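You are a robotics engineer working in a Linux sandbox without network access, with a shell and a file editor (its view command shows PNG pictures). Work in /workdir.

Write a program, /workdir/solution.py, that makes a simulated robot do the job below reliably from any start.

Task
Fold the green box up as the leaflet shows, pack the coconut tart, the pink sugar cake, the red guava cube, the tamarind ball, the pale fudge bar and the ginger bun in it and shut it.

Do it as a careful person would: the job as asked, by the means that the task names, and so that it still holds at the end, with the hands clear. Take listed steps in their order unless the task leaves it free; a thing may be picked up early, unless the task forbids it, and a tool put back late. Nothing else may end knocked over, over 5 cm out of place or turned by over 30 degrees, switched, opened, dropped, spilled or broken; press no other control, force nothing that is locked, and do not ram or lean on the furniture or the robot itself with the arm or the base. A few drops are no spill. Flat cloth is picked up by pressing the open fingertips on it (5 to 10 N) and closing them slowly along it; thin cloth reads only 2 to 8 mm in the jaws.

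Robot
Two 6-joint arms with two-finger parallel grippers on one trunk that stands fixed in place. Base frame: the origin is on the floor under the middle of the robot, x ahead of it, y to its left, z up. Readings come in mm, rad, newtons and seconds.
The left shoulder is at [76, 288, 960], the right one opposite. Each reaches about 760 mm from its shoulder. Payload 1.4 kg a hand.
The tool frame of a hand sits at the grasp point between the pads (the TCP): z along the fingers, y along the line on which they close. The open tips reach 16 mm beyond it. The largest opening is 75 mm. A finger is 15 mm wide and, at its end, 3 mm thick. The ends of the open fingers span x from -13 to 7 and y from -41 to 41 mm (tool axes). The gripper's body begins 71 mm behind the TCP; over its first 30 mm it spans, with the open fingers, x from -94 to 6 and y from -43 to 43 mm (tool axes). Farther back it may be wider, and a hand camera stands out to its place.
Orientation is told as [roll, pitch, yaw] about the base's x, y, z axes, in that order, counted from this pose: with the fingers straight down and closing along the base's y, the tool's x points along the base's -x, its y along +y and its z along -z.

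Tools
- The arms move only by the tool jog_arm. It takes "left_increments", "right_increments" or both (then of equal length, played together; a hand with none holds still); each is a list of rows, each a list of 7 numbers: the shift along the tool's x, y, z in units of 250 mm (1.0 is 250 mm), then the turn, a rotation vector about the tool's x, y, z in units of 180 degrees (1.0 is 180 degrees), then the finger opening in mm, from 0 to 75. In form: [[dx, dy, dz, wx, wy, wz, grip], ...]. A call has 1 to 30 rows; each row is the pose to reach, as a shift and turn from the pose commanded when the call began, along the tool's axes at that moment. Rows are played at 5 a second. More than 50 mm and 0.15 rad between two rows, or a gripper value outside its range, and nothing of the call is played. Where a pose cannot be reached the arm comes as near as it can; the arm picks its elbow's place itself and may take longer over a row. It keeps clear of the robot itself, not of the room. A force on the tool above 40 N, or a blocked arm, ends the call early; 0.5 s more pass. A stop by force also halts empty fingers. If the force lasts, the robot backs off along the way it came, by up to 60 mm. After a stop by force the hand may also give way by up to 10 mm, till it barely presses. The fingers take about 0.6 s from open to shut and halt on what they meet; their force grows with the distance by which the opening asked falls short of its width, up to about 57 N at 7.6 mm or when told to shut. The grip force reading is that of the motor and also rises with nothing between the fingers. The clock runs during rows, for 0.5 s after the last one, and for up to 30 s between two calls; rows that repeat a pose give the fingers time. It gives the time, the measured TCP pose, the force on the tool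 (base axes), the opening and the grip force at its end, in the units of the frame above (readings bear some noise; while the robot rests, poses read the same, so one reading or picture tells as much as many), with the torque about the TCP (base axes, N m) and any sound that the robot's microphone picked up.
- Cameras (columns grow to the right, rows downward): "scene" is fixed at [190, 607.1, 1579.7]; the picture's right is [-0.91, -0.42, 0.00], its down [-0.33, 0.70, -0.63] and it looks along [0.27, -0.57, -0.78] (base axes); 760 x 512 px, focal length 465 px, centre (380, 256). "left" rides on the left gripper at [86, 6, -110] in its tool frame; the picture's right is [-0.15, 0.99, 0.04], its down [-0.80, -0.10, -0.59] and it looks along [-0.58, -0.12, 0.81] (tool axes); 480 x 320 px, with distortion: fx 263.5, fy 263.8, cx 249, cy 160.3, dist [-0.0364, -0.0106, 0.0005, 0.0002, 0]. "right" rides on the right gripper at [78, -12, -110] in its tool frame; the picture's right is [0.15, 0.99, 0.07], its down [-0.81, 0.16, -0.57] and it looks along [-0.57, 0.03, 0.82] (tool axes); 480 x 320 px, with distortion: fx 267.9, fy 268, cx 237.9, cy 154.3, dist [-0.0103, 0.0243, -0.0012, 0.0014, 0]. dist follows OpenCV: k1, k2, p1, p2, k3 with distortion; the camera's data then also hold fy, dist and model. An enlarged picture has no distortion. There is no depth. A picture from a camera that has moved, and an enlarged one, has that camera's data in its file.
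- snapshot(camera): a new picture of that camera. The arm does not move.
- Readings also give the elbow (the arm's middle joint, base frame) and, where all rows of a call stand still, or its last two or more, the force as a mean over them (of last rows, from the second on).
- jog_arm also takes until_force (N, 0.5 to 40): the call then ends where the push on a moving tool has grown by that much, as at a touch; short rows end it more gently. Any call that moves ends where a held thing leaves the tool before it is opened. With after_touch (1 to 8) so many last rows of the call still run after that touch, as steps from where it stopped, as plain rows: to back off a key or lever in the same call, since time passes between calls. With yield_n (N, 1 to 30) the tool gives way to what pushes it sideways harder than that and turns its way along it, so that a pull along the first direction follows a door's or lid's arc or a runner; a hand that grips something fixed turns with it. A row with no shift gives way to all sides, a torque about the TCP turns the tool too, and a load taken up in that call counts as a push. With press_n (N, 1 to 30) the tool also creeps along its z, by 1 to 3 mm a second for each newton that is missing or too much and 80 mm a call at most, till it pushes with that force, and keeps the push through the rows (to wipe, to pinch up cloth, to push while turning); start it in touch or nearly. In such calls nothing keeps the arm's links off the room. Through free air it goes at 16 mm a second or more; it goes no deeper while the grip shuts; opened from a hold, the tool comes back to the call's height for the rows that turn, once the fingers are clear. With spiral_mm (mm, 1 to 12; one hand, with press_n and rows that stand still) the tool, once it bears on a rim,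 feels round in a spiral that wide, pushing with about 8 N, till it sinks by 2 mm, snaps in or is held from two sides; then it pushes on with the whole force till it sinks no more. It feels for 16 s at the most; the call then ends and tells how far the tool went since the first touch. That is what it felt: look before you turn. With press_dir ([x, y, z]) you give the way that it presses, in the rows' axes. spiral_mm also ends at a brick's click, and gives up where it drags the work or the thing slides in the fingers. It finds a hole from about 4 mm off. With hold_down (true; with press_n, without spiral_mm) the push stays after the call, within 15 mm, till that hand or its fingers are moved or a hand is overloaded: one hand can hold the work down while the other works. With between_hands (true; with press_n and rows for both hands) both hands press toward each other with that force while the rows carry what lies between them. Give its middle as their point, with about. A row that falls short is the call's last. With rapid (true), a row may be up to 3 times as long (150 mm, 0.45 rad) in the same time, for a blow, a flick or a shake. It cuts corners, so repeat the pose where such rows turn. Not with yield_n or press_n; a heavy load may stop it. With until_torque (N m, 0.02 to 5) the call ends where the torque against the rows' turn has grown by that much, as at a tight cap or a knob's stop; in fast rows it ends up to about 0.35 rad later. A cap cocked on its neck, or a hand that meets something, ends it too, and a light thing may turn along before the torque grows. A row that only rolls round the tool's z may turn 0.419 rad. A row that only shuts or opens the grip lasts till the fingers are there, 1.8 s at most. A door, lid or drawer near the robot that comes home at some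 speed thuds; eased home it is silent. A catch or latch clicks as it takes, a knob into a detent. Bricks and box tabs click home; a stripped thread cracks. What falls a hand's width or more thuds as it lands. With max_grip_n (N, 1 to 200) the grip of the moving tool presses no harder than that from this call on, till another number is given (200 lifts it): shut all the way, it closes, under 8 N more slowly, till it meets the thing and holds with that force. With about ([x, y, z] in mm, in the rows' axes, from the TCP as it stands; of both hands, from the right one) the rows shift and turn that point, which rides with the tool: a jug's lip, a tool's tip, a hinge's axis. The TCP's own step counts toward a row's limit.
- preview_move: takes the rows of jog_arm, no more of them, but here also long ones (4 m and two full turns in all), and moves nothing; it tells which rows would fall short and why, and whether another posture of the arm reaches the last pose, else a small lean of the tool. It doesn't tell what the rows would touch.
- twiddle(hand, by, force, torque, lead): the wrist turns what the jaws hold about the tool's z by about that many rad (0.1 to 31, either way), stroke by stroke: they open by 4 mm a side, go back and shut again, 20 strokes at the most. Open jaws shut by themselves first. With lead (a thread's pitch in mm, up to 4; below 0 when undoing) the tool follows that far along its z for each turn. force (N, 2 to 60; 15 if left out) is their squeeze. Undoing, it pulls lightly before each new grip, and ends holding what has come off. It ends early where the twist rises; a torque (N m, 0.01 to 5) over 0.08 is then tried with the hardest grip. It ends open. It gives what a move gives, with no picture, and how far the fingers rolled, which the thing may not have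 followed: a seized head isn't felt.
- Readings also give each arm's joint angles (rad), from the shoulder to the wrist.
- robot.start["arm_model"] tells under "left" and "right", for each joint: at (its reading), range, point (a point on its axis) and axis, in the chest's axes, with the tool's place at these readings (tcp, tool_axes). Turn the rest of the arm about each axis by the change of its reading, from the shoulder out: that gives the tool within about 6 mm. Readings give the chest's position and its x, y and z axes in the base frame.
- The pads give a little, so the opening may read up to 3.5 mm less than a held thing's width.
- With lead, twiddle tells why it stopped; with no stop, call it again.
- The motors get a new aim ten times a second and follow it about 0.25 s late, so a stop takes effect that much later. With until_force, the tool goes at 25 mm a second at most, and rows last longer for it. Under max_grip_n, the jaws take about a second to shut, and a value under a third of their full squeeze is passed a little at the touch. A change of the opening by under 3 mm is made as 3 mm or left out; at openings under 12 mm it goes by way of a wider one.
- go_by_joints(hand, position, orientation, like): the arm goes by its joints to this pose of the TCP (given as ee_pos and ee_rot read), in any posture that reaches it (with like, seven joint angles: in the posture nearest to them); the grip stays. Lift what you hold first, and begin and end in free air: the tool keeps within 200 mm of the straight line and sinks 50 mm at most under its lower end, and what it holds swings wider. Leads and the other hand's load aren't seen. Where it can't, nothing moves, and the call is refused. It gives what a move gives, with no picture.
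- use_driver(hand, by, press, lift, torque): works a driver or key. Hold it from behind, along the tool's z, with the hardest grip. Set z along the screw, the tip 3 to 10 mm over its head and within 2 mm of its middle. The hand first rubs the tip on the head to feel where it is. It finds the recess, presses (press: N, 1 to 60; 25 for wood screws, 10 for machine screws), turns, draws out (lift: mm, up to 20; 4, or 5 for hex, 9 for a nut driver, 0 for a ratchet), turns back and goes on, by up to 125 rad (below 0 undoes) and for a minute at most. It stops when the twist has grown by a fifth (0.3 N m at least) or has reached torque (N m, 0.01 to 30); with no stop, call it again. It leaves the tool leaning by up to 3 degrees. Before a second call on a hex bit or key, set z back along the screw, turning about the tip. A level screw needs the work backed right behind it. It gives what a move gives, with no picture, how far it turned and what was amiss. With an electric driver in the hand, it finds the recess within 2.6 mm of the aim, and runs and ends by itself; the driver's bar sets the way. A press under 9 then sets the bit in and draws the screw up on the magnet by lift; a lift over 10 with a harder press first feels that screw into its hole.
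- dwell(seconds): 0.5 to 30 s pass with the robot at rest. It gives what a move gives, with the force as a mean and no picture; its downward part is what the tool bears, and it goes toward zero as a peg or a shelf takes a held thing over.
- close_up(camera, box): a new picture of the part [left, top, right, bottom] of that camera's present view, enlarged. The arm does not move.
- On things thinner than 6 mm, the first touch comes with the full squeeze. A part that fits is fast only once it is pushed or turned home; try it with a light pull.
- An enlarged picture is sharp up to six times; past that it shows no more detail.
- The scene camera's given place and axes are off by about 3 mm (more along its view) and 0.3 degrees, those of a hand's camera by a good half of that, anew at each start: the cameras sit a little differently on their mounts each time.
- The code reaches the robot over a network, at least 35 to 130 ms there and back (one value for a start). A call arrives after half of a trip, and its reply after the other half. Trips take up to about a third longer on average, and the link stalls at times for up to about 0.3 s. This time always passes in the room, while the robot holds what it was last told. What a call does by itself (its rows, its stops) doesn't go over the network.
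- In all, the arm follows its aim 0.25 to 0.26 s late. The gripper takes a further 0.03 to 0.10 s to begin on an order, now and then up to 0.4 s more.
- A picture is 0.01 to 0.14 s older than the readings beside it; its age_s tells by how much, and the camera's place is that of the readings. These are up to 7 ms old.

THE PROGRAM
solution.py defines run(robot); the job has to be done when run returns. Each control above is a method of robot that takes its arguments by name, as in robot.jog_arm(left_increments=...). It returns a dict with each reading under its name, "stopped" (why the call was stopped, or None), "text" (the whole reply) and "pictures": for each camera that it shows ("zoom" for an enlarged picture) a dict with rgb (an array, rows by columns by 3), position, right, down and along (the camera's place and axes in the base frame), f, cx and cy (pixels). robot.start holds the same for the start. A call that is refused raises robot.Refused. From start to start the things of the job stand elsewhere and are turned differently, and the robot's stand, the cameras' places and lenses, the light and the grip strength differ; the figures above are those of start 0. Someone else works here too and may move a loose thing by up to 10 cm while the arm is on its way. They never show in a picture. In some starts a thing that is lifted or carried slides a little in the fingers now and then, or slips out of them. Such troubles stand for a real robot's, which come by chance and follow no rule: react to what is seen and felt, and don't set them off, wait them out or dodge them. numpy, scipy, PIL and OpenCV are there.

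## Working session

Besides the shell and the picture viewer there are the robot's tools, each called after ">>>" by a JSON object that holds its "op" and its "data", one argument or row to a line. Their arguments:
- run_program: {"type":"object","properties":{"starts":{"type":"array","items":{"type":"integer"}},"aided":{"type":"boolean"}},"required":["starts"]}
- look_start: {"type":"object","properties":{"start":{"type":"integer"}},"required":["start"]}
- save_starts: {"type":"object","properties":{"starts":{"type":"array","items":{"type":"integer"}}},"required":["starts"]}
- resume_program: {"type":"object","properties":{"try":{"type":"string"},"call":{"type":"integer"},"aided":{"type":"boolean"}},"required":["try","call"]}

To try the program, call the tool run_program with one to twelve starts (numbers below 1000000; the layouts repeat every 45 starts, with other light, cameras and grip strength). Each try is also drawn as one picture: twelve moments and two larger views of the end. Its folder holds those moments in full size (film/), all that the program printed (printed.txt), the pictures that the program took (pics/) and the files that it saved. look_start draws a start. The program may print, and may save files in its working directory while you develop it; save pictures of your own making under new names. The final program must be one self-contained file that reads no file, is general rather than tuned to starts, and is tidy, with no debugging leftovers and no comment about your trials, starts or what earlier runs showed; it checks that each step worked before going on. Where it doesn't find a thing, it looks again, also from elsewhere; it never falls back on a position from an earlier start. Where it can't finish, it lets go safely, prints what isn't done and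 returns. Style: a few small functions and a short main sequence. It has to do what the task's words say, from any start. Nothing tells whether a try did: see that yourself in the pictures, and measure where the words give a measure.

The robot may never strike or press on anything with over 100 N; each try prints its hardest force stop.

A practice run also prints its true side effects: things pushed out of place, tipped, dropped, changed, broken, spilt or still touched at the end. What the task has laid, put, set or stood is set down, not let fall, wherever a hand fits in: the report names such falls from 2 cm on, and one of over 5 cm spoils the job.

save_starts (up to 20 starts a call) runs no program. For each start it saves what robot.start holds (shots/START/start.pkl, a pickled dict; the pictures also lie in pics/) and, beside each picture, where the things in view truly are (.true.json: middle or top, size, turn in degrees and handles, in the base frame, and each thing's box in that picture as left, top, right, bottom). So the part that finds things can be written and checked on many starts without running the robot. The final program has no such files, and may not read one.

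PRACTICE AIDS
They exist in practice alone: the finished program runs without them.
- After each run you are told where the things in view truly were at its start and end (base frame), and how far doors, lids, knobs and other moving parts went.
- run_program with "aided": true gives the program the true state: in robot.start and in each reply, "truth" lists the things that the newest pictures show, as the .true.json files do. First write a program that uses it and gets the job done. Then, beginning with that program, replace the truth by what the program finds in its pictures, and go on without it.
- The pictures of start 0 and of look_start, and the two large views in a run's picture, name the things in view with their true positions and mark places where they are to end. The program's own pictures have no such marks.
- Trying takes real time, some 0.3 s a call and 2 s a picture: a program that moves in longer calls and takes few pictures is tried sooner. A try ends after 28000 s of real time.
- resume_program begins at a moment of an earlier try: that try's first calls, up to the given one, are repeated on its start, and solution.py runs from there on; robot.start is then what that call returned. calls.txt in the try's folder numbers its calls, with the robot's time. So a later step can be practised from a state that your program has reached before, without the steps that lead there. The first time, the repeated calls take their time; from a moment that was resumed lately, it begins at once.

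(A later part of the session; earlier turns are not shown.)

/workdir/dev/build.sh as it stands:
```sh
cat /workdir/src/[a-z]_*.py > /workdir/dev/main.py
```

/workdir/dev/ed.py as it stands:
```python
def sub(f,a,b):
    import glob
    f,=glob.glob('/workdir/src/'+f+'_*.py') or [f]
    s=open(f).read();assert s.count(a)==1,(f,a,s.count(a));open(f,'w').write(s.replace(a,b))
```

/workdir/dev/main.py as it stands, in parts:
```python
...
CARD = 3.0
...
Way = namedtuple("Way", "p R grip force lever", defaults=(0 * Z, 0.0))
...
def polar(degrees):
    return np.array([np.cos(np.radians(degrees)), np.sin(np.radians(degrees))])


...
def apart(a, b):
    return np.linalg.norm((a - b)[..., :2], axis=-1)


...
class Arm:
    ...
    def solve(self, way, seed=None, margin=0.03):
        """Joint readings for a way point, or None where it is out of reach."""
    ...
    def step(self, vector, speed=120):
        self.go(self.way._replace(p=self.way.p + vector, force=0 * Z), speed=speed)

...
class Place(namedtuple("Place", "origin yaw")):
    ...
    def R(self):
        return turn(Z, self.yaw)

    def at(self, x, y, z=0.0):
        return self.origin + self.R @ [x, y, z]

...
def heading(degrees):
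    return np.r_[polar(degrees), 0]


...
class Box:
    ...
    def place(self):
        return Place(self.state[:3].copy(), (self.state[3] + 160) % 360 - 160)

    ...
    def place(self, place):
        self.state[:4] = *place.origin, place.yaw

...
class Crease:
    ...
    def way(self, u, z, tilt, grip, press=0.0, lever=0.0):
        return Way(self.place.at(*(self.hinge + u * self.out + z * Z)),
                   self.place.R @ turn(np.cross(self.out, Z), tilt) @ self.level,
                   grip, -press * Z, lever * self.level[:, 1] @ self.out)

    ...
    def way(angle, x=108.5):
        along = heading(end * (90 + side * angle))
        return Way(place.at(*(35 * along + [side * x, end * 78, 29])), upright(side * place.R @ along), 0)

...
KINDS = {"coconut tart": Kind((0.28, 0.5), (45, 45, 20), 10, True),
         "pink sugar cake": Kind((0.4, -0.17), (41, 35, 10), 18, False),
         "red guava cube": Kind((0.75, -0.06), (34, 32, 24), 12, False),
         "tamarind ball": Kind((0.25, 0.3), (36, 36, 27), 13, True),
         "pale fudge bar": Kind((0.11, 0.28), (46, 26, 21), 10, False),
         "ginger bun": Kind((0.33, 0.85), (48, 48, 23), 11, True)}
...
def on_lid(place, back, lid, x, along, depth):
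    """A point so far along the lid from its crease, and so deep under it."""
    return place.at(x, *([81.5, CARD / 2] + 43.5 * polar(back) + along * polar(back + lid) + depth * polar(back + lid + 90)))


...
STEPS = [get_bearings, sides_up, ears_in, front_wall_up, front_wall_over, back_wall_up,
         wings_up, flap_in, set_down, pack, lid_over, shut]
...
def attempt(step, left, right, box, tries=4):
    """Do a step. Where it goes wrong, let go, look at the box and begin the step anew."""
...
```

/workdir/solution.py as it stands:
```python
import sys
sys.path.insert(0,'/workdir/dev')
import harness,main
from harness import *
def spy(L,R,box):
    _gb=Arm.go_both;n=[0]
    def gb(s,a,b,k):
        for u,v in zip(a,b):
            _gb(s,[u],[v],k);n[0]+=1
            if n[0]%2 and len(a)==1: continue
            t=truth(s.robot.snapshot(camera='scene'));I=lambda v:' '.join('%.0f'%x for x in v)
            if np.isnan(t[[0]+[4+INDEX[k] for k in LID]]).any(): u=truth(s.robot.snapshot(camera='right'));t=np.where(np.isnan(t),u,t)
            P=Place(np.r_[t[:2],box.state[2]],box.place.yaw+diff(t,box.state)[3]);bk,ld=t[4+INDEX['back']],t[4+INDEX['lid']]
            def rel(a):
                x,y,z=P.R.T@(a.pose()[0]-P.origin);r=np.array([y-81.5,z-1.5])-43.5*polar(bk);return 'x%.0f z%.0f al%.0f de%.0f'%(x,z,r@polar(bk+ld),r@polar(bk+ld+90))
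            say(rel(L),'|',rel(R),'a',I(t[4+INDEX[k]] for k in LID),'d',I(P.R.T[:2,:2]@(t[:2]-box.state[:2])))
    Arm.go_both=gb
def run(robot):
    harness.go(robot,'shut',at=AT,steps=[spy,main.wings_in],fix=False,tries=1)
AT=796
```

```bash
cd /workdir && cat src/e_fold.py
```

```text
# ---------------------------------------------------------------- folding

SIDES = "near side", "far side"
WORK_Y, ROLL_Y, LID_Y = 280, 242, 168
PACKING, CLOSING = (365, 170), (420, 205, 66)


class Crease:
    """Hand poses across one panel's crease. Tilt leans the hand the way that the panel folds."""

    def __init__(self, place, name, along=20, slant=0):
        panel = PANELS[name]
        spot, camera = {"side": (along * Y, Y if place.yaw > -12 else -Y),
                        "wing": (212 * Y, -Y), "flap": (-25 * X, -X)}[name[-4:]]
        self.level = turn(X, slant) @ upright(camera)
        self.place, self.hinge, self.out = place, panel.hinge + spot, panel.out
        self.width = ((panel.outline - panel.hinge[:2]) @ panel.out[:2]).max()

    def way(self, u, z, tilt, grip, press=0.0, lever=0.0):
        return Way(self.place.at(*(self.hinge + u * self.out + z * Z)),
                   self.place.R @ turn(np.cross(self.out, Z), tilt) @ self.level,
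                   grip, -press * Z, lever * self.level[:, 1] @ self.out)

    def straddle(self, inside, tilt, span, z=CARD, press=0.0):
        """The inner fingertip is this far inside the crease."""
        u, rise = polar(tilt) * span / 2
        return self.way(u - inside, z + rise, tilt, span, press, -span / 2)

    def outer(self, u, z, tilt, span):
        """The outer fingertip is this far outside the crease."""
        return self.way(*([u, z] - polar(tilt) * span / 2), tilt, span)

    def pinch(self, angle, radius, grip=0.0, z=2.0):
        u, rise = radius * polar(angle)
        return self.way(u, z + rise, angle - 90, grip)


def most(arm, way_at, values):
    """The first of the values whose way point is within reach."""
    for value in values:
        if arm.solve(way_at(value)) is not None:
            return value
    raise Trouble(f"the {arm.name} hand cannot reach its work")


def sprung(angle):
    """Where a crease comes to rest after it was held at an angle."""
    return max(0, min(0.59 * angle, angle - 14))


def stroke(arm, crease, rest):
    """Pin the card with one fingertip and lever the panel's edge up with the other."""
    inside = 69 - crease.width * polar(rest)[0]
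    land = crease.straddle(inside, -6, 75, z=7, press=4)
    arm.go(crease.straddle(inside, -6, 75, z=40))
    arm.settle(crease.straddle(inside, -6, 75, z=22))
    arm.go(land._replace(force=0 * Z), land._replace(lever=-land.lever),
           crease.straddle(inside, -3.5, 75, press=27)._replace(lever=0.3 * land.lever), speed=30)
    arm.grip(0, 19, 1.0)
    way = crease.straddle(min(inside, inside + arm.width - 67), 10, arm.width)
    arm.go(way._replace(grip=0, force=-27 * (Z + 0.2 * crease.place.R @ crease.out)), speed=40, wait=4)
    arm.grip(75)
    arm.go(arm.way._replace(force=0 * Z), crease.straddle(inside, 0, 75, z=45))


def catch(arm, crease, rest):
    """Take a raised panel by its faces. Gives the radius at which it is held."""
    edge, top = crease.width * polar(rest)
    tilt = most(arm, lambda t: crease.outer(edge + 20, 4, t - 3, 50), range(int(np.clip(rest - 60, -25, 0)), 10, 3))
    z = max(0, 4 + 30 * polar(tilt)[1], top - 30)
    low, held = crease.outer(max(edge - 7, 7), z, tilt, 13), crease.pinch(90 + tilt, crease.width - top + z - 4)
    arm.swing(crease.outer(edge + 20, top + 35, tilt, 55))
    arm.settle(crease.outer(edge + 16, z + 8, tilt, 55))
    press = -np.interp(apart(low.p, arm.points[0]), [200, 340], [0, 9]) * Z * (rest < 45)  # a bent arm is stiff
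    arm.go(crease.outer(edge + 8, z, tilt, 48), crease.outer(max(edge - 2, 14), z, tilt, 32)._replace(force=press),
           crease.outer(max(edge - 4, 14), z + 2, tilt, 22)._replace(force=press),
           low._replace(force=0.7 * press), speed=35, max_grip_n=200)
    arm.grip(0, wait=0)
    arm.go(held, speed=60, wait=0.6)
    if not 1 < arm.width < 7:
        raise Trouble("the fingers missed the panel")
    return (arm.pose()[0][2] - crease.place.origin[2] - 2) / polar(tilt)[0]


def inspect(arm, box, name):
    """Measure a panel from above its crease."""
    crease = Crease(box.place, name)
    measure(arm, box, first(arm, (crease.straddle(inside, 0, 75, z=100) for inside in (55, 75, 95))), name)
    return Crease(box.place, name)


def fold_up(arm, box, name, angle, enough, goal):
    """Raise a panel off the table, carry the box to a place by it, bend it to an angle and let it spring back."""
    crease = inspect(arm, box, name)
    for strokes in range(9):
        if box[name] > 23 - 1.3 * strokes:
            break
        stroke(arm, crease, box[name])
        box[name] += 0.3 * (28 - box[name])
        crease = inspect(arm, box, name)
    for _ in range(2):
        if box[name] < enough:
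            radius = catch(arm, crease, box[name])
            arm.go(crease.pinch(90, radius), speed=80)
            box[name] = max(box[name], sprung(84))
            carry(arm, box, goal)
            crease.place = goal
            angle = most(arm, lambda a: crease.pinch(a + 3, radius), range(angle, 80, -1))
            box[name] = sprung(angle)
            arc = [crease.pinch(a, radius) for a in np.linspace(88, angle, 4)]
            arm.go(*arc, speed=70, wait=10)
            arm.go(*arc[::-1], speed=100)
            arm.settle(arc[0], 4)
            arm.grip(60)
            arm.go(crease.pinch(88, 80, 60))
            crease, angle = inspect(arm, box, name), angle + 5
    if box[name] < enough - 8:
        raise Trouble(f"the {name} stands at only {box[name]:.0f} degrees")


def carry(arm, box, goal):
    """Slide the held box to a place. It is drawn clear of the things beside and behind it before it is turned."""
    start, way = box.place, arm.way
    gap = goal.at(*MIDDLE) - start.at(*MIDDLE)
    via = start._replace(origin=start.origin + [min(gap[0], -0.3 * abs(start.yaw)), max(gap[1], 0), 0])
    ways = []
    for share in np.linspace(0, 1, 2 + int(abs(goal.yaw - start.yaw) / 15)):
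        place = via.toward(goal, share)
        R = place.R @ start.R.T
        ways.append(way._replace(p=place.origin + R @ (way.p - start.origin) + 2 * Z, R=R @ way.R))
    arm.go(*ways, speed=80)
    if arm.width < 1:
        raise Trouble("the box slipped out")
    box.place = goal


def drag(arm, box, goal, spot):
    """Slide the box to a place, without turning it, with the open fingertips pressed on a spot."""
    start, box.place = box.place, goal._replace(yaw=box.place.yaw)
    begin = Way(start.at(*spot, CARD), DOWN, 75)
    end = begin._replace(p=begin.p + (goal.origin - start.origin) * [1, 1.3, 0])  # the fingers slip sideways
    hold_down(arm, begin, 10)
    force = 4 * unit(end.p - begin.p) - 10 * Z
    arm.go(begin._replace(force=force), end._replace(force=force), speed=70, wait=0.4)
    arm.go(end._replace(force=-6 * Z), end, end._replace(p=end.p + 50 * Z), speed=80)


def bring(arm, box, goal, tolerance=10):
    """Move the box, by a standing side if it has one, until it is seen at the place."""
    for _ in range(6):
        place = box.place
        walls = [name for name in SIDES[::-1] if box[name] > 60 and box["base"] < 15
                 and arm.solve(Crease(place, name).pinch(box[name], 80)) is not None]
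        if np.linalg.norm(place.origin - goal.origin) < tolerance and (not walls or abs(place.yaw - goal.yaw) < tolerance / 2):
            return
        if walls:
            pinch(arm, Crease(place, walls[0], -10).pinch(box[walls[0]], 27), 38)
            carry(arm, box, goal)
            arm.settle(arm.way._replace(p=arm.way.p - 2 * Z), 3)
            release(arm, 38)
        else:
            spots = [(0, 200)] + [(0, 20), (-60, 60), (60, 60)] * int(box["base"] < 15)
            drag(arm, box, goal, min(spots, key=lambda spot: np.linalg.norm(place.at(*spot)[:2] - [390, 300])))
        survey(arm, box, (0, 170 if box["base"] > 15 else 20))
        tolerance += 2
    raise Trouble("the box does not slide into place")


def workable(arm, box, name):
    crease = Crease(box.place, name)
    return crease.outer(55, 0, 0, 0).p[0] > 242 and arm.solve(crease.outer(70, 40, -8, 55), margin=0.08) is not None


def sides_up(left, right, box):
    survey(left, box, (0, 20), *SIDES)
    for name in sorted(SIDES, key=lambda name: not workable(left, box, name)):
        lift_x, bend_x, enough = (412, 382, 79) if name == "near side" else (372, 393, 86)
        if box[name] < enough:
            if not workable(left, box, name):
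                bring(left, box, box.place.moved(lift_x, WORK_Y))
            fold_up(left, box, name, 154, enough, box.place.moved(bend_x, WORK_Y))


def lean(direction, tilt):
    """Tool axes with the fingers leaning toward a direction, one above the other."""
    across = np.cross(heading(direction), Z)
    return turn(across, tilt) @ upright(-across)


def drawn_back(way, distance, upward=0):
    return way._replace(p=way.p + distance * unit(upward * Z - way.R[:, 2]), force=0 * Z)


def clear_of(arm, way):
    """The way point drawn well back along the fingers, or as nearly so as the arm reaches."""
    ways = (drawn_back(way, distance, upward) for distance in (78, 60, 45, 25) for upward in (0, 2))
    return next((back for back in ways if arm.solve(back, margin=0.05) is not None), way)


def pinch(arm, way, opening, thickness=(1, 5), force=200):
    """Come down along the fingers onto a standing wall and take hold of it."""
    way = way._replace(grip=opening)
    arm.swing(clear_of(arm, way))
    arm.settle(drawn_back(way, 32), 3)
    arm.settle(way, 3)
    arm.grip(0, force, 0.8)
    if not thickness[0] < arm.width < thickness[1]:
        raise Trouble("the fingers missed the card")


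def release(arm, opening=40):
    """Open, and draw back along the fingers."""
    arm.grip(opening)
    arm.go(clear_of(arm, arm.way))


def hold_down(arm, way, force):
    arm.swing(way._replace(p=way.p + 75 * Z))
    arm.settle(way._replace(p=way.p + 14 * Z), 4)
    arm.go(way, way._replace(force=-force * Z), speed=30)


def stand_by(right, box):
    """The right hand waits in front of the box."""
    right.swing(Way(box.place.origin * Z + [340, min(box.place.origin[1] - 290, -40), 170], lean(80, 45), 0))


def ear_in(left, box, name):
    side, end = np.sign(PANELS[name].outline[0])
    place, wall = box.place, 106.5 + 29 * polar(box[PANELS[name].parent])[0]

    def way(angle, x=108.5):
        along = heading(end * (90 + side * angle))
        return Way(place.at(*(35 * along + [side * x, end * 78, 29])), upright(side * place.R @ along), 0)

    angles = np.linspace(max(box[name], 0), 150, 11)
    pinch(left, way(angles[0], wall + 2), 50)
    left.go(*map(way, angles), speed=130, wait=8)
    if left.width < 1:
        raise Trouble(f"the {name} slipped out")
    box[name] = box.seen[4 + INDEX[name]] = 88
    left.go(way(120), way(88), speed=130)
    release(left, 30)


def ears_in(left, right, box):
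    bring(left, box, box.place.moved(388, WORK_Y))
    for side, which in (NEAR, "near "), (FAR, "far "):
        ears = [which + "front ear", which + "back ear"]
        if min(box[ear] for ear in ears) < 70:
            stand_by(right, box)
            hold_down(right, Way(box.place.at(-side * 76, -160, CARD), lean(box.place.yaw + 88, 45), 0), 10)
            for ear in ears:
                if box[ear] < 70:
                    ear_in(left, box, ear)
            right.step(70 * Z)
            stand_by(right, box)
        survey(left, box, (35 + side * 85, 0))


def pitched(place, way, angle):
    """The way point turned up about the crease between base and back wall."""
    R, pivot = turn(place.R @ X, -angle), place.at(0, 81.5)
    return way._replace(p=pivot + R @ (way.p - pivot), R=R @ way.R)


def at_front(place, x, u, z, tilt, grip=0, aim=88):
    """The right hand's upper fingertip, `u` outside the front crease."""
    R = lean(place.yaw + aim, tilt)
    return Way(place.at(x, -81.5 - u, z) - grip / 2 * R[:, 1], R, grip, 0 * Z, grip / 2)


def under_rim(place, x, front, top, inner, tilt, **hand):
    """The fingertip on the outside of the inner wall, with the way to push as its force."""
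    slope = front + top + inner
    rim = [0, CARD / 2] + 42.5 * polar(front) + 7.3 * polar(front + top) + 41 * polar(slope)
    touch = max(slope, 105 - tilt)
    way = at_front(place, x, *(rim - 15 * polar(touch) + 3 * polar(touch - 90)), tilt, **hand)
    return way._replace(force=place.R @ [0, *polar(90 - slope)])


def follow(arm, way_at, keys, limit, ahead=4):
    """Push along a path through these keys, with the force raised until the card gives way."""
    path = [way_at(*key) for a, b in zip(keys, keys[1:])
            for key in np.linspace(a, b, int(np.linalg.norm(way_at(*a).p - way_at(*b).p) / 2), endpoint=False)]
    points, here, aside, push = np.array([way.p for way in path]), 0, 0 * Z, 1.5
    arm.go(path[0]._replace(force=0 * Z), speed=50)
    for _ in range(len(path) + 20):
        aim, normal = path[min(here + ahead, len(path) - 1)], path[here].force
        aside = aside - normal * (aside @ normal)
        arm.go(aim._replace(force=push * normal + aside), speed=60)
        p = arm.pose()[0]
        here = int(np.linalg.norm(points - p, axis=1).argmin())
        if here >= len(path) - 2:
            return
        aside = np.clip(aside + 0.08 * (points[here] - p), -9, 9)
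        push = np.clip(push + 0.17 * (aim.p - p) @ normal, 0, limit)
    raise Trouble("the card does not give way")


FRONT = "front", "top", "inner"
LOCKED = 90, 81, 98, 90, 90


def front_wall_up(left, right, box):
    """Tip the box so that a finger gets under the front wall, and bend that up."""
    if box["front"] > 20:
        return
    bring(left, box, box.place.moved(388, WORK_Y), tolerance=12)
    place = box.place
    wall = Crease(place, "near side", 35).pinch
    pinch(left, wall(box["near side"], 16), 45)
    left.go(*(pitched(place, wall(90, 16), angle) for angle in (0, 8, 19)), speed=60)
    right.swing(at_front(place, -30, 140, 65, 50, aim=80))
    right.settle(at_front(place, -30, 110, 25, 50, aim=80), 4)
    right.go(under_rim(place, -30, 24, 7, 6, 50, aim=80)._replace(force=0 * Z), speed=60)
    left.go(pitched(place, wall(90, 16), 8), wall(box["near side"], 16)._replace(force=-3 * Z), speed=40)
    follow(right, lambda *key: under_rim(place, -30, *key, aim=80), [(26, 7, 6, 50), (72, 7, 6, 50)], 9, ahead=6)
    right.go(right.way, wait=6)
    box["front"] = 33
    right.go(under_rim(place, -30, 50, 2, 2, 50, aim=80)._replace(force=0 * Z),
             at_front(place, -30, 90, 35, 50, aim=80), at_front(place, -30, 120, 60, 50, aim=80), speed=60)
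    stand_by(right, box)
    carry(left, box, place.moved(388, ROLL_Y))
    release(left, 45)
    survey(left, box, (0, -60), "front")
    if box["front"] < 20:
        raise Trouble("the front wall lies flat again")


def roll_keys(box, *keys):
    """Angles of the front creases from where they are now through these, each with the hand's tilt."""
    keys, rolled = np.array(keys), np.maximum(keys, [box[name] for name in FRONT] + [0])
    rolled[:, 3] = np.interp(rolled[:, :3].sum(1), keys[:, :3].sum(1), keys[:, 3])
    return rolled


def astride(place, u, z, tilt, grip, force):
    """The right hand's fingers on both sides of the front wall, pressing down."""
    return at_front(place, -65, u, z, tilt, grip, aim=90)._replace(force=-force * Z)


def roll_over(right, box):
    """Push the front wall up against the ears, and its top over them."""
    def rim(*key):
        return under_rim(box.place, -65, *key, grip=np.interp(key[3], [42, 54], [40, 10]), aim=90)

    keys = roll_keys(box, (0, 0, 0, 54), (65, 6, 5, 45), (91, 7, 6, 36), (95, 45, 10, 33), (95, 72, 10, 32))
    begin = rim(*keys[0])._replace(force=0 * Z)
    right.swing(begin._replace(p=begin.p + box.place.R @ [0, -30, 25]))
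    right.settle(begin._replace(p=begin.p + box.place.R @ [0, -14, 4]), 4)
    follow(right, rim, keys, 14)
    right.go(right.way._replace(force=right.way.force * [0.3, 0.3, 1]), speed=30)
    box["front"], box["top"], box["inner"], right.clicks = 52, 55, 55, 0


def roll_down(right, box):
    """Press on the inner wall until it sinks into the box."""
    for force in range(4, 22, 2):
        right.go(astride(box.place, -36, 40, 29, 40, force), speed=10, wait=0.4)
        if right.pose()[0][2] < box.place.origin[2] + 13:
            return


def clasp(right, box, force):
    """Shut the fingers on the outer and the inner wall."""
    way = functools.partial(astride, box.place)
    tilt = most(right, lambda tilt: way(-25, 30, tilt, 30, 0), range(6, 20))
    right.go(way(-29, 25, tilt + 5, 35, force), way(-20, 22, tilt, 25, 0.7 * force), way(-4, 22, tilt, 0, 0),
             speed=15, wait=1, max_grip_n=200)


def lock_tabs(right, box):
    """Draw the box near enough to hold its front wall upright, and work the tabs into their slots."""
    box.place = box.place.moved(385, LID_Y)
    way = functools.partial(astride, box.place)
    z = right.pose()[0][2] - box.place.origin[2] + 2
    right.go(way(-4, z, -3, 0, 0), speed=50, wait=1)
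    for squeeze, force in (20, 22), (28, 28), (36, 33), (24, 28):
        if right.clicks < 2:
            right.go(way(-4, 16, 0, 0, 0), speed=40, wait=0.4)
            right.go(way(-10, 14, 0, 13, 0), speed=60, wait=0.4, max_grip_n=200)
            right.settle(way(-10, 27, 0, 13, 0), 3)
            right.go(way(-4, 27, 0, 0, 0), speed=999, wait=0.8)
            right.go(way(-4, 27, 0, 0, force), speed=25, wait=1.6, max_grip_n=squeeze)
    right.go(way(-4, 16, 0, 0, 0), speed=40, wait=0.4)
    right.go(way(-10, 16, 0, 12, 0), speed=999)
    right.go(way(-46, 22, 0, 72, 0), speed=30, max_grip_n=200)
    release(right, 72)


def front_wall_over(left, right, box):
    if box["front"] < 80:
        bring(left, box, box.place.moved(388, ROLL_Y), tolerance=14)
        walls = (Crease(box.place, "near side", 42, slant).pinch for slant in range(-30, -15, 2))
        wall, straight = most(left, lambda wall: drawn_back(wall(box["near side"], 20), 40), walls), box["inner"] < 35
        pinch(left, wall(box["near side"], 20), 40)
        left.go(wall(91, 20), wall(91, 20)._replace(force=-15 * Z), speed=30)
        roll_over(right, box)
        left.go(wall(89, 20), speed=30)
        release(left)  # a side that is held keeps the top from folding fully
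        if straight:
            roll_down(right, box)
        clasp(right, box, 12 * straight)
    else:
        rest(left, 0.6)
        pinch(right, astride(box.place, -4, 20, 0, 0, 0), 45, thickness=(6, 14))
    box.seen = box.state.copy()
    box["front"], box["top"], box["inner"], box["near side"], box["far side"] = LOCKED
    lock_tabs(right, box)
    stand_by(right, box)
    view = survey(left, box, (0, -60), *FRONT, *SIDES)
    if box["front"] < 80 or not right.clicks:
        raise Trouble("the tabs do not hold")
    box["front"], box["top"], box["inner"], box["near side"], box["far side"] = LOCKED
    worked(box.robot, box.look, view)


def prop(place, angle, back=0):
    """The right hand's fingers under the tipped base."""
    y, z = 125 * polar(angle)
    return Way(place.at(-25, 81.5 - y - back, z - 4), lean(place.yaw + 75, 68), 0)


def back_wall_up(left, right, box):
    """Tip the tray up against its lid, which stays on the table, and prop it there."""
    def way(place, angle, lift=0.0):
        hold = pitched(place, Way(place.at(0, -77.8, 18), place.R @ turn(Y, -22) @ DOWN, 0), angle)
        return hold._replace(p=hold.p + lift * Z)

    if box["base"] > 30:
        return
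    pinch(left, way(box.place, 0), 45, thickness=(6, 12))
    left.go(way(box.place, 0, 3), way(box.place.moved(385, LID_Y), 0, 3), speed=80)
    place = box.place = box.place.moved(385, LID_Y)
    angle = most(left, lambda a: way(place, a + 3), range(90, 50, -2))
    left.go(*(way(place, a) for a in np.linspace(0, angle, 9)), wait=4)
    right.swing(prop(place, 47, back=90))
    right.settle(prop(place, 47), 3)
    left.go(*(way(place, a) for a in np.linspace(angle, 49, 4)))
    box["base"], box["back"] = 45, 0
    release(left, 45)
    survey(left, box, (0, 170), "base")
    if box["base"] < 30:
        raise Trouble("the tray does not stay tipped")


def wings_up(left, right, box):
    for name, x in ("far wing", 385), ("near wing", 425):
        if box[name] < 42:
            if not workable(left, box, name):
                bring(left, box, box.place.moved(x, LID_Y))
            fold_up(left, box, name, 92, 45, box.place.moved(810 - x, LID_Y))


def flap_in(left, right, box):
    """Fold the lid's flap over, and press its crease flat so that it stays in."""
    if box["flap"] > 88:
        return
    fold_up(left, box, "flap", 140, 76, box.place.moved(385, LID_Y))
    way = functools.partial(Crease(box.place, "flap").straddle, 48, 20)
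    left.swing(way(70, z=60))
    left.settle(way(70, z=15), 3)
    left.go(way(70), way(70, press=18), speed=30)
    left.go(way(21, press=18), speed=20, wait=6, max_grip_n=200)
    left.go(way(70, press=18), speed=30)
    left.go(way(70), way(70, z=60))
    box["flap"] = 98
    survey(left, box, (0, 240), "flap")
    if box["flap"] < 88:
        raise Trouble("the flap does not stay in")


def set_down(left, right, box):
    """Lift the lid by its flap, so that the tray sinks onto the table."""
    def way(place, angle):
        return pitched(place, Crease(place, "flap").pinch(box["flap"], 22), -angle)

    if box["base"] > 15:
        pinch(left, way(box.place, 0), 45)
        right.step(-140 * box.place.R @ Y)
        left.go(*(way(box.place, angle) for angle in (15, 30, 40)), speed=80)
        box.place, box["base"], box["back"] = box.place.moved(*PACKING), 0, 37
        left.go(way(box.place, 40))
        release(left, 45)
    stand_by(right, box)
    survey(left, box, (0, 20), "back")
    if box["back"] < 25:
        raise Trouble("the back wall does not stay up")
```

```bash
cd /workdir && cat src/f_pack.py; awk 'length>120' dev/main.py | wc -l; wc dev/main.py
```

```text
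# ---------------------------------------------------------------- packing

# Tint is log(red / green), log(green / blue). Size and middle are those of the coloured part.
Kind = namedtuple("Kind", "tint size middle round")
KINDS = {"coconut tart": Kind((0.28, 0.5), (45, 45, 20), 10, True),
         "pink sugar cake": Kind((0.4, -0.17), (41, 35, 10), 18, False),
         "red guava cube": Kind((0.75, -0.06), (34, 32, 24), 12, False),
         "tamarind ball": Kind((0.25, 0.3), (36, 36, 27), 13, True),
         "pale fudge bar": Kind((0.11, 0.28), (46, 26, 21), 10, False),
         "ginger bun": Kind((0.33, 0.85), (48, 48, 23), 11, True)}
Sweet = namedtuple("Sweet", "name p yaw whole")
FLOOR, GENTLE = 3.5, 2
SLOTS = [(x, y) for y in (36, -23) for x in (58, 0, -58)]


def patches(chart):
    """The patches of a chart that are wide enough for a sweet, parted at their necks."""
    cores, count = ndimage.label(ndimage.distance_transform_edt(chart) > 6.5, np.ones((3, 3)))
    gap, nearest = ndimage.distance_transform_edt(cores == 0, return_indices=True)
    labels = cores[tuple(nearest)] * chart * (gap < 14)
    return [labels == label + 1 for label in range(count)]


def sweets_in(view, table):
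    """The sweets in a view, as patches warmer than what lies around them. A whole one shows just its outline."""
    grid = np.moveaxis(np.mgrid[180:840:1.5, -680:400:1.5, :1], 0, -1)[:, :, 0]
    pixels = view.project(grid + (table + FLOOR + 12) * Z)
    clear = sample(view.clear, pixels) > 0
    red, green, blue = (np.log(sample(plane, pixels, 1) + 0.01) for plane in np.moveaxis(view.rgb, 2, 0))
    warmth = cv2.medianBlur((red - np.minimum(green, blue)) * (red > green) * clear, 3)
    warmth = ndimage.white_tophat(warmth, 45)
    chart = ndimage.binary_fill_holes(warmth > np.clip(0.36 * ndimage.maximum_filter(warmth, 13), 0.12, 0.23))
    for blob in patches(chart):
        blob = ndimage.binary_opening(ndimage.binary_fill_holes(blob & (warmth > 0.52 * np.median(warmth[blob]))))
        tint = np.median([red[blob] - green[blob], green[blob] - blue[blob]], axis=1)
        misfit, name, p, yaw = min(matched(view, pixels[blob], tint, name, table) for name in KINDS)
        if misfit < 16:
            yield Sweet(name, p, yaw, misfit < 6.5 and clear[ndimage.binary_dilation(blob)].all())


def matched(view, spots, tint, name, table):
    """How badly a blob fits a kind of sweet, with the place and turn that fit best."""
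    kind, directions = KINDS[name], polar(np.arange(0, 180, 10))
    points = view.on_level(spots, table + FLOOR + kind.middle)
    p, yaws = points.mean(0), np.arange(0, 1 if kind.round else 180, 4)
    shape = np.array(list(itertools.product(np.linspace(-1, 1, 6 if kind.round else 2), repeat=3)))
    shape = (unit(shape) if kind.round else shape) * kind.size / 2
    shadows = np.array([view.on_level(view.project(p + shape @ turn(Z, yaw).T), p[2]) for yaw in yaws])
    excess = np.ptp(points[:, :2] @ directions, axis=0) - np.ptp(shadows[..., :2] @ directions, axis=1)
    misfits = excess.std(1) + 0.4 * np.abs(excess.mean(1))
    hue = np.log(complex(*tint) / complex(*kind.tint))
    return misfits.min() + np.hypot(3 * hue.real, 10 * hue.imag), name, p, yaws[misfits.argmin()]


def bearing(arm, point):
    return np.degrees(np.arctan2(*(point - arm.points[0])[1::-1]))


def inside(box, sweet, margin=0):
    return (np.abs((sweet.p - box.place.origin) @ box.place.R)[:2] < np.add([105, 78], margin)).all()


def view_of(arm, target, height):
    """A picture of a point on the table from as straight above as the arm gets."""
    back = -heading(bearing(arm, target))
    ways = (gaze(arm, target, target + height * Z + gap * back, back) for gap in range(20, 400, 15))
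    arm.swing(first(arm, (way for way in ways if way.p[2] > target[2] + 70)))
    return hand_view(arm)


def searching_views(right, box):
    """Views of the table from near to far, and last from the fixed camera."""
    floor = box.place.origin * Z
    for spot in ((370, -150), (480, -150), (600, -170), (690, -190), (450, -400), (590, -430),
                 (340, 10), (500, 30), (300, -200), (320, -430), (690, -420)):
        yield view_of(right, floor + [*spot, 15], 270)
    rest(right, 1.2)
    yield scene_view(right.robot, floor + list(itertools.product((270, 760), (-520, 60), [0])))


def grasps(arm, middle, floor, least, turns=range(-90, 91, 6)):
    """Ways to hold a thing from all sides, each with the least lean that is within reach."""
    outward = bearing(arm, middle)
    for yaw in outward + np.array(turns):
        for tilt in range(least, 50, 3):
            R = turn(Z, yaw) @ turn(Y, -tilt) @ DOWN
            way = Way(middle + (floor + 0.09 * tilt - middle[2]) / R[2, 2] * R[:, 2] + 3 * R[:, 0], R, 0)
            if all(arm.solve(way._replace(p=way.p + step)) is not None for step in (5 * heading(outward), 60 * Z - 15 * R[:, 2])):
                if min(way.p[0] + (R @ arm.eye)[0], way.p[0] - 100 * R[0, 0]) > 205:
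                    yield yaw, tilt, way
                break


def backed(arm, way, back, up):
    return shifted(arm, way, up * Z - back * way.R[:, 2])


def pick(right, box, sweet, others, least, tried):
    """Take a sweet lightly by two sides that are free. Gives the hand's lean, or None if the sweet is not there."""
    kind, table = KINDS[sweet.name], box.place.origin[2]

    def cost(yaw, tilt, way):
        skew = 0 if kind.round else abs((yaw - sweet.yaw + 45) % 90 - 45)
        tips = way.p + np.outer([-0.5, 0.5], span(yaw) * way.R[:, 1])
        crowded = sum(np.maximum(0, KINDS[other.name].size[0] / 2 + 14 - apart(tips, other.p)).sum() for other in others)
        repeated = sum(apart(way.p, old.p) < 25 and abs(way.R[:, 1] @ old.R[:, 1]) > 0.9 for old in tried)
        return tilt + skew + 2 * crowded + 12 * repeated + 0.3 * span(yaw) + 0.1 * abs(yaw - bearing(right, way.p))

    def span(yaw):
        return min(75, 20 + (kind.size[0] if kind.round else np.abs(polar(yaw - sweet.yaw + 90)) @ kind.size[:2]))

    choices = list(grasps(right, sweet.p * [1, 1, 0] + (table + FLOOR + 11) * Z, table + FLOOR + 2, least))
    if not choices:
        return None
    yaw, tilt, way = min(choices, key=lambda choice: cost(*choice))
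    right.swing(backed(right, way._replace(grip=75), 55, 20))
    right.settle(backed(right, way._replace(grip=75), 32, 14), 4)
    seen = min(sweets_in(hand_view(right), table), key=lambda other: apart(other.p, sweet.p), default=None)
    familiar = any(apart(way.p, old.p) < 15 for old in tried)
    tried.append(way)
    if seen and seen.whole and apart(seen.p, sweet.p) < 16:
        way = shifted(right, way, (seen.p - sweet.p) * [1, 1, 0])
    elif not familiar and not (seen and apart(seen.p, sweet.p) < 16):
        return None
    way = way._replace(grip=span(yaw))
    right.settle(backed(right, way, 30, 3), 3)
    right.settle(way, 3)
    right.grip(0, GENTLE, 1.4)
    right.settle(backed(right, right.way, 0, 3), 2.5)  # fingers that rub on the tray do not shut
    for _ in range(4):
        width = right.width
        right.grip(0, GENTLE, 0.2)
        if width - right.width < 0.5:
            break
    return tilt


def berth(right, box, slot, tilt=0):
    """The lean and the way point for setting a sweet down in a slot, clear of the front wall."""
    least = min(tilt, 39 if slot[1] < 0 else 30)
    choices = list(grasps(right, box.place.at(*slot, CARD + 11), box.place.origin[2] + CARD + 1, least, (-12, 0, 12)))
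    if not choices:
        raise Trouble("the right hand cannot reach into the box")
    return min(choices, key=lambda choice: choice[1] + 0.2 * abs(choice[0] - 55))[1:]


def put(right, way):
    right.swing(backed(right, way, 15, 55))
    right.settle(backed(right, way, 0, 32), 3)
    if right.width > 12:
        right.settle(way, 3)
    right.taken_at = None
    right.grip(right.width + 9, GENTLE)
    right.go(backed(right, right.way, 28, 8), backed(right, right.way, 50, 50))


def transfer(right, way):
    """Lift the held sweet and set it down. If it slips out, the hand goes up and it is looked for again."""
    right.taken_at = right.way
    try:
        right.go(backed(right, right.way, 0, 16), backed(right, right.way, 25, 42), speed=80, wait=0.6)
        if right.width > 12:
            put(right, way)
    except Trouble as trouble:
        if "left the tool" not in str(trouble):
            raise
        right.taken_at = None
        right.go(backed(right, right.way._replace(grip=60), 40, 35))
    right.taken_at = None
    right.grip(75, GENTLE, 0)


def packed(left, box):
    """How many sweets the left hand's camera sees in the box, and the points that they cover."""
    view = survey(left, box, (8, 8), slant=5, side=100, distance=335)
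    rest(left, 0.8)
    grid = np.moveaxis(np.mgrid[-102:102:1.5, -72:90:1.5, :1], 0, -1)[:, :, 0]
    pixels = view.project(box.place.at(0, 0, 18) + grid @ box.place.R.T)
    redness = sample(np.log(view.rgb[..., 0] / view.rgb[..., 1]), pixels, 1)
    chart = sample(view.clear, pixels) & (redness > 0.25 * np.percentile(redness, 25))
    chart = ndimage.binary_opening(chart, iterations=3)
    return len(patches(chart)), grid[chart]


def fetch(right, box, slot, tried):
    """Bring the nearest loose sweet to a slot. Tells whether there was one."""
    table = box.place.origin[2]
    for view in searching_views(right, box):
        loose = [sweet for sweet in sweets_in(view, table) if not inside(box, sweet, 8)]
        for guess in sorted(loose, key=lambda sweet: apart(sweet.p, right.points[0])):
            near = sorted(sweets_in(view_of(right, guess.p, 205), table), key=lambda sweet: apart(sweet.p, guess.p))
            if near and apart(near[0].p, guess.p) < 30 and not inside(box, near[0], 8):
                tilt = pick(right, box, near[0], near[1:], max(0, berth(right, box, slot)[0] - 6), tried)
                if tilt is not None:
                    transfer(right, berth(right, box, slot, tilt)[1])
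                return True
    return False


def pack(left, right, box):
    tried = []
    for _ in range(20):
        rest(right, -0.3)
        seen, covered = packed(left, box)
        box.sweets, box.covered = box.sweets + (len(covered) > box.covered + 250), len(covered)
        if box.sweets == len(KINDS):
            return
        slot = max(SLOTS, key=lambda slot: apart(covered, [*slot, 0]).min(initial=24))
        if not fetch(right, box, slot, tried):
            break
    if seen < len(KINDS):
        raise Trouble(f"only {seen} sweets are seen in the box")
6
 1578  9281 72625 dev/main.py
```

```bash
cd /workdir/dev && python - <<'E'
from ed import sub
sub('a','import copy\n','''"""Fold the green box as the leaflet shows, pack the six sweets in it and shut it.

A model of the box, with an angle for each crease, is fitted to the pictures. It serves to calibrate
the soft arms, to aim each move and to check each step. Lengths are in mm, forces in N, and angles
in degrees except for the joints'. The near side of the box is its -x side, the far side its +x side.
"""
import copy
''')
sub('e','''        if np.linalg.norm(place.origin - goal.origin) < tolerance and (not walls or abs(place.yaw - goal.yaw) < tolerance / 2):
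            return
''','''        square = not walls or abs(place.yaw - goal.yaw) < tolerance / 2
        if square and apart(place.origin, goal.origin) < tolerance:
            return
''')
sub('f','''            if all(arm.solve(way._replace(p=way.p + step)) is not None for step in (5 * heading(outward), 60 * Z - 15 * R[:, 2])):
''','''            steps = 5 * heading(outward), 60 * Z - 15 * R[:, 2]
            if all(arm.solve(way._replace(p=way.p + step)) is not None for step in steps):
''')
sub('f','''        crowded = sum(np.maximum(0, KINDS[other.name].size[0] / 2 + 14 - apart(tips, other.p)).sum() for other in others)
''','''        crowded = np.maximum(0, [KINDS[other.name].size[0] / 2 + 14 - apart(tips, other.p) for other in others]).sum()
''')
E
sh build.sh; awk 'length>120 {print FILENAME": "FNR": "length": "$0}' ../src/*.py
```

```text
../src/g_shut.py: 12: 125:     return place.at(x, *([81.5, CARD / 2] + 43.5 * polar(back) + along * polar(back + lid) + depth * polar(back + lid + 90)))
../src/g_shut.py: 21: 123:         return Way(on_lid(place, back, lid, 0, along, depth), R, 0, force * place.R @ [0, *polar(back + lid + 90 + slope)])
../src/z_main.py: 47: 122:     print("Not done: " + ", ".join(step.__name__ for step in undone) if undone else "The box is folded, packed and shut.")
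```

```bash
cd /workdir/dev && python - <<'E'
from ed import sub
sub('g','''    return place.at(x, *([81.5, CARD / 2] + 43.5 * polar(back) + along * polar(back + lid) + depth * polar(back + lid + 90)))
''','''    crease = [81.5, CARD / 2] + 43.5 * polar(back)
    return place.at(x, *(crease + along * polar(back + lid) + depth * polar(back + lid + 90)))
''')
sub('g','''        return Way(on_lid(place, back, lid, 0, along, depth), R, 0, force * place.R @ [0, *polar(back + lid + 90 + slope)])
''','''        push = place.R @ [0, *polar(back + lid + 90 + slope)]
        return Way(on_lid(place, back, lid, 0, along, depth), R, 0, force * push)
''')
sub('z','''    undone = list(itertools.dropwhile(lambda step: attempt(step, left, right, box), STEPS))
''','''    undone = [step.__name__ for step in itertools.dropwhile(lambda step: attempt(step, left, right, box), STEPS)]
''')
sub('z','''", ".join(step.__name__ for step in undone) if''','''", ".join(undone) if''')
E
sh build.sh; python -m pyflakes main.py 2>&1 | head; python dry3.py 3 1; python dry3.py 12 2; cp main.py ../solution.py; rm -rf /tmp/src_149; cp -r ../src /tmp/src_149
```

```text
python3.13: No module named pyflakes
```

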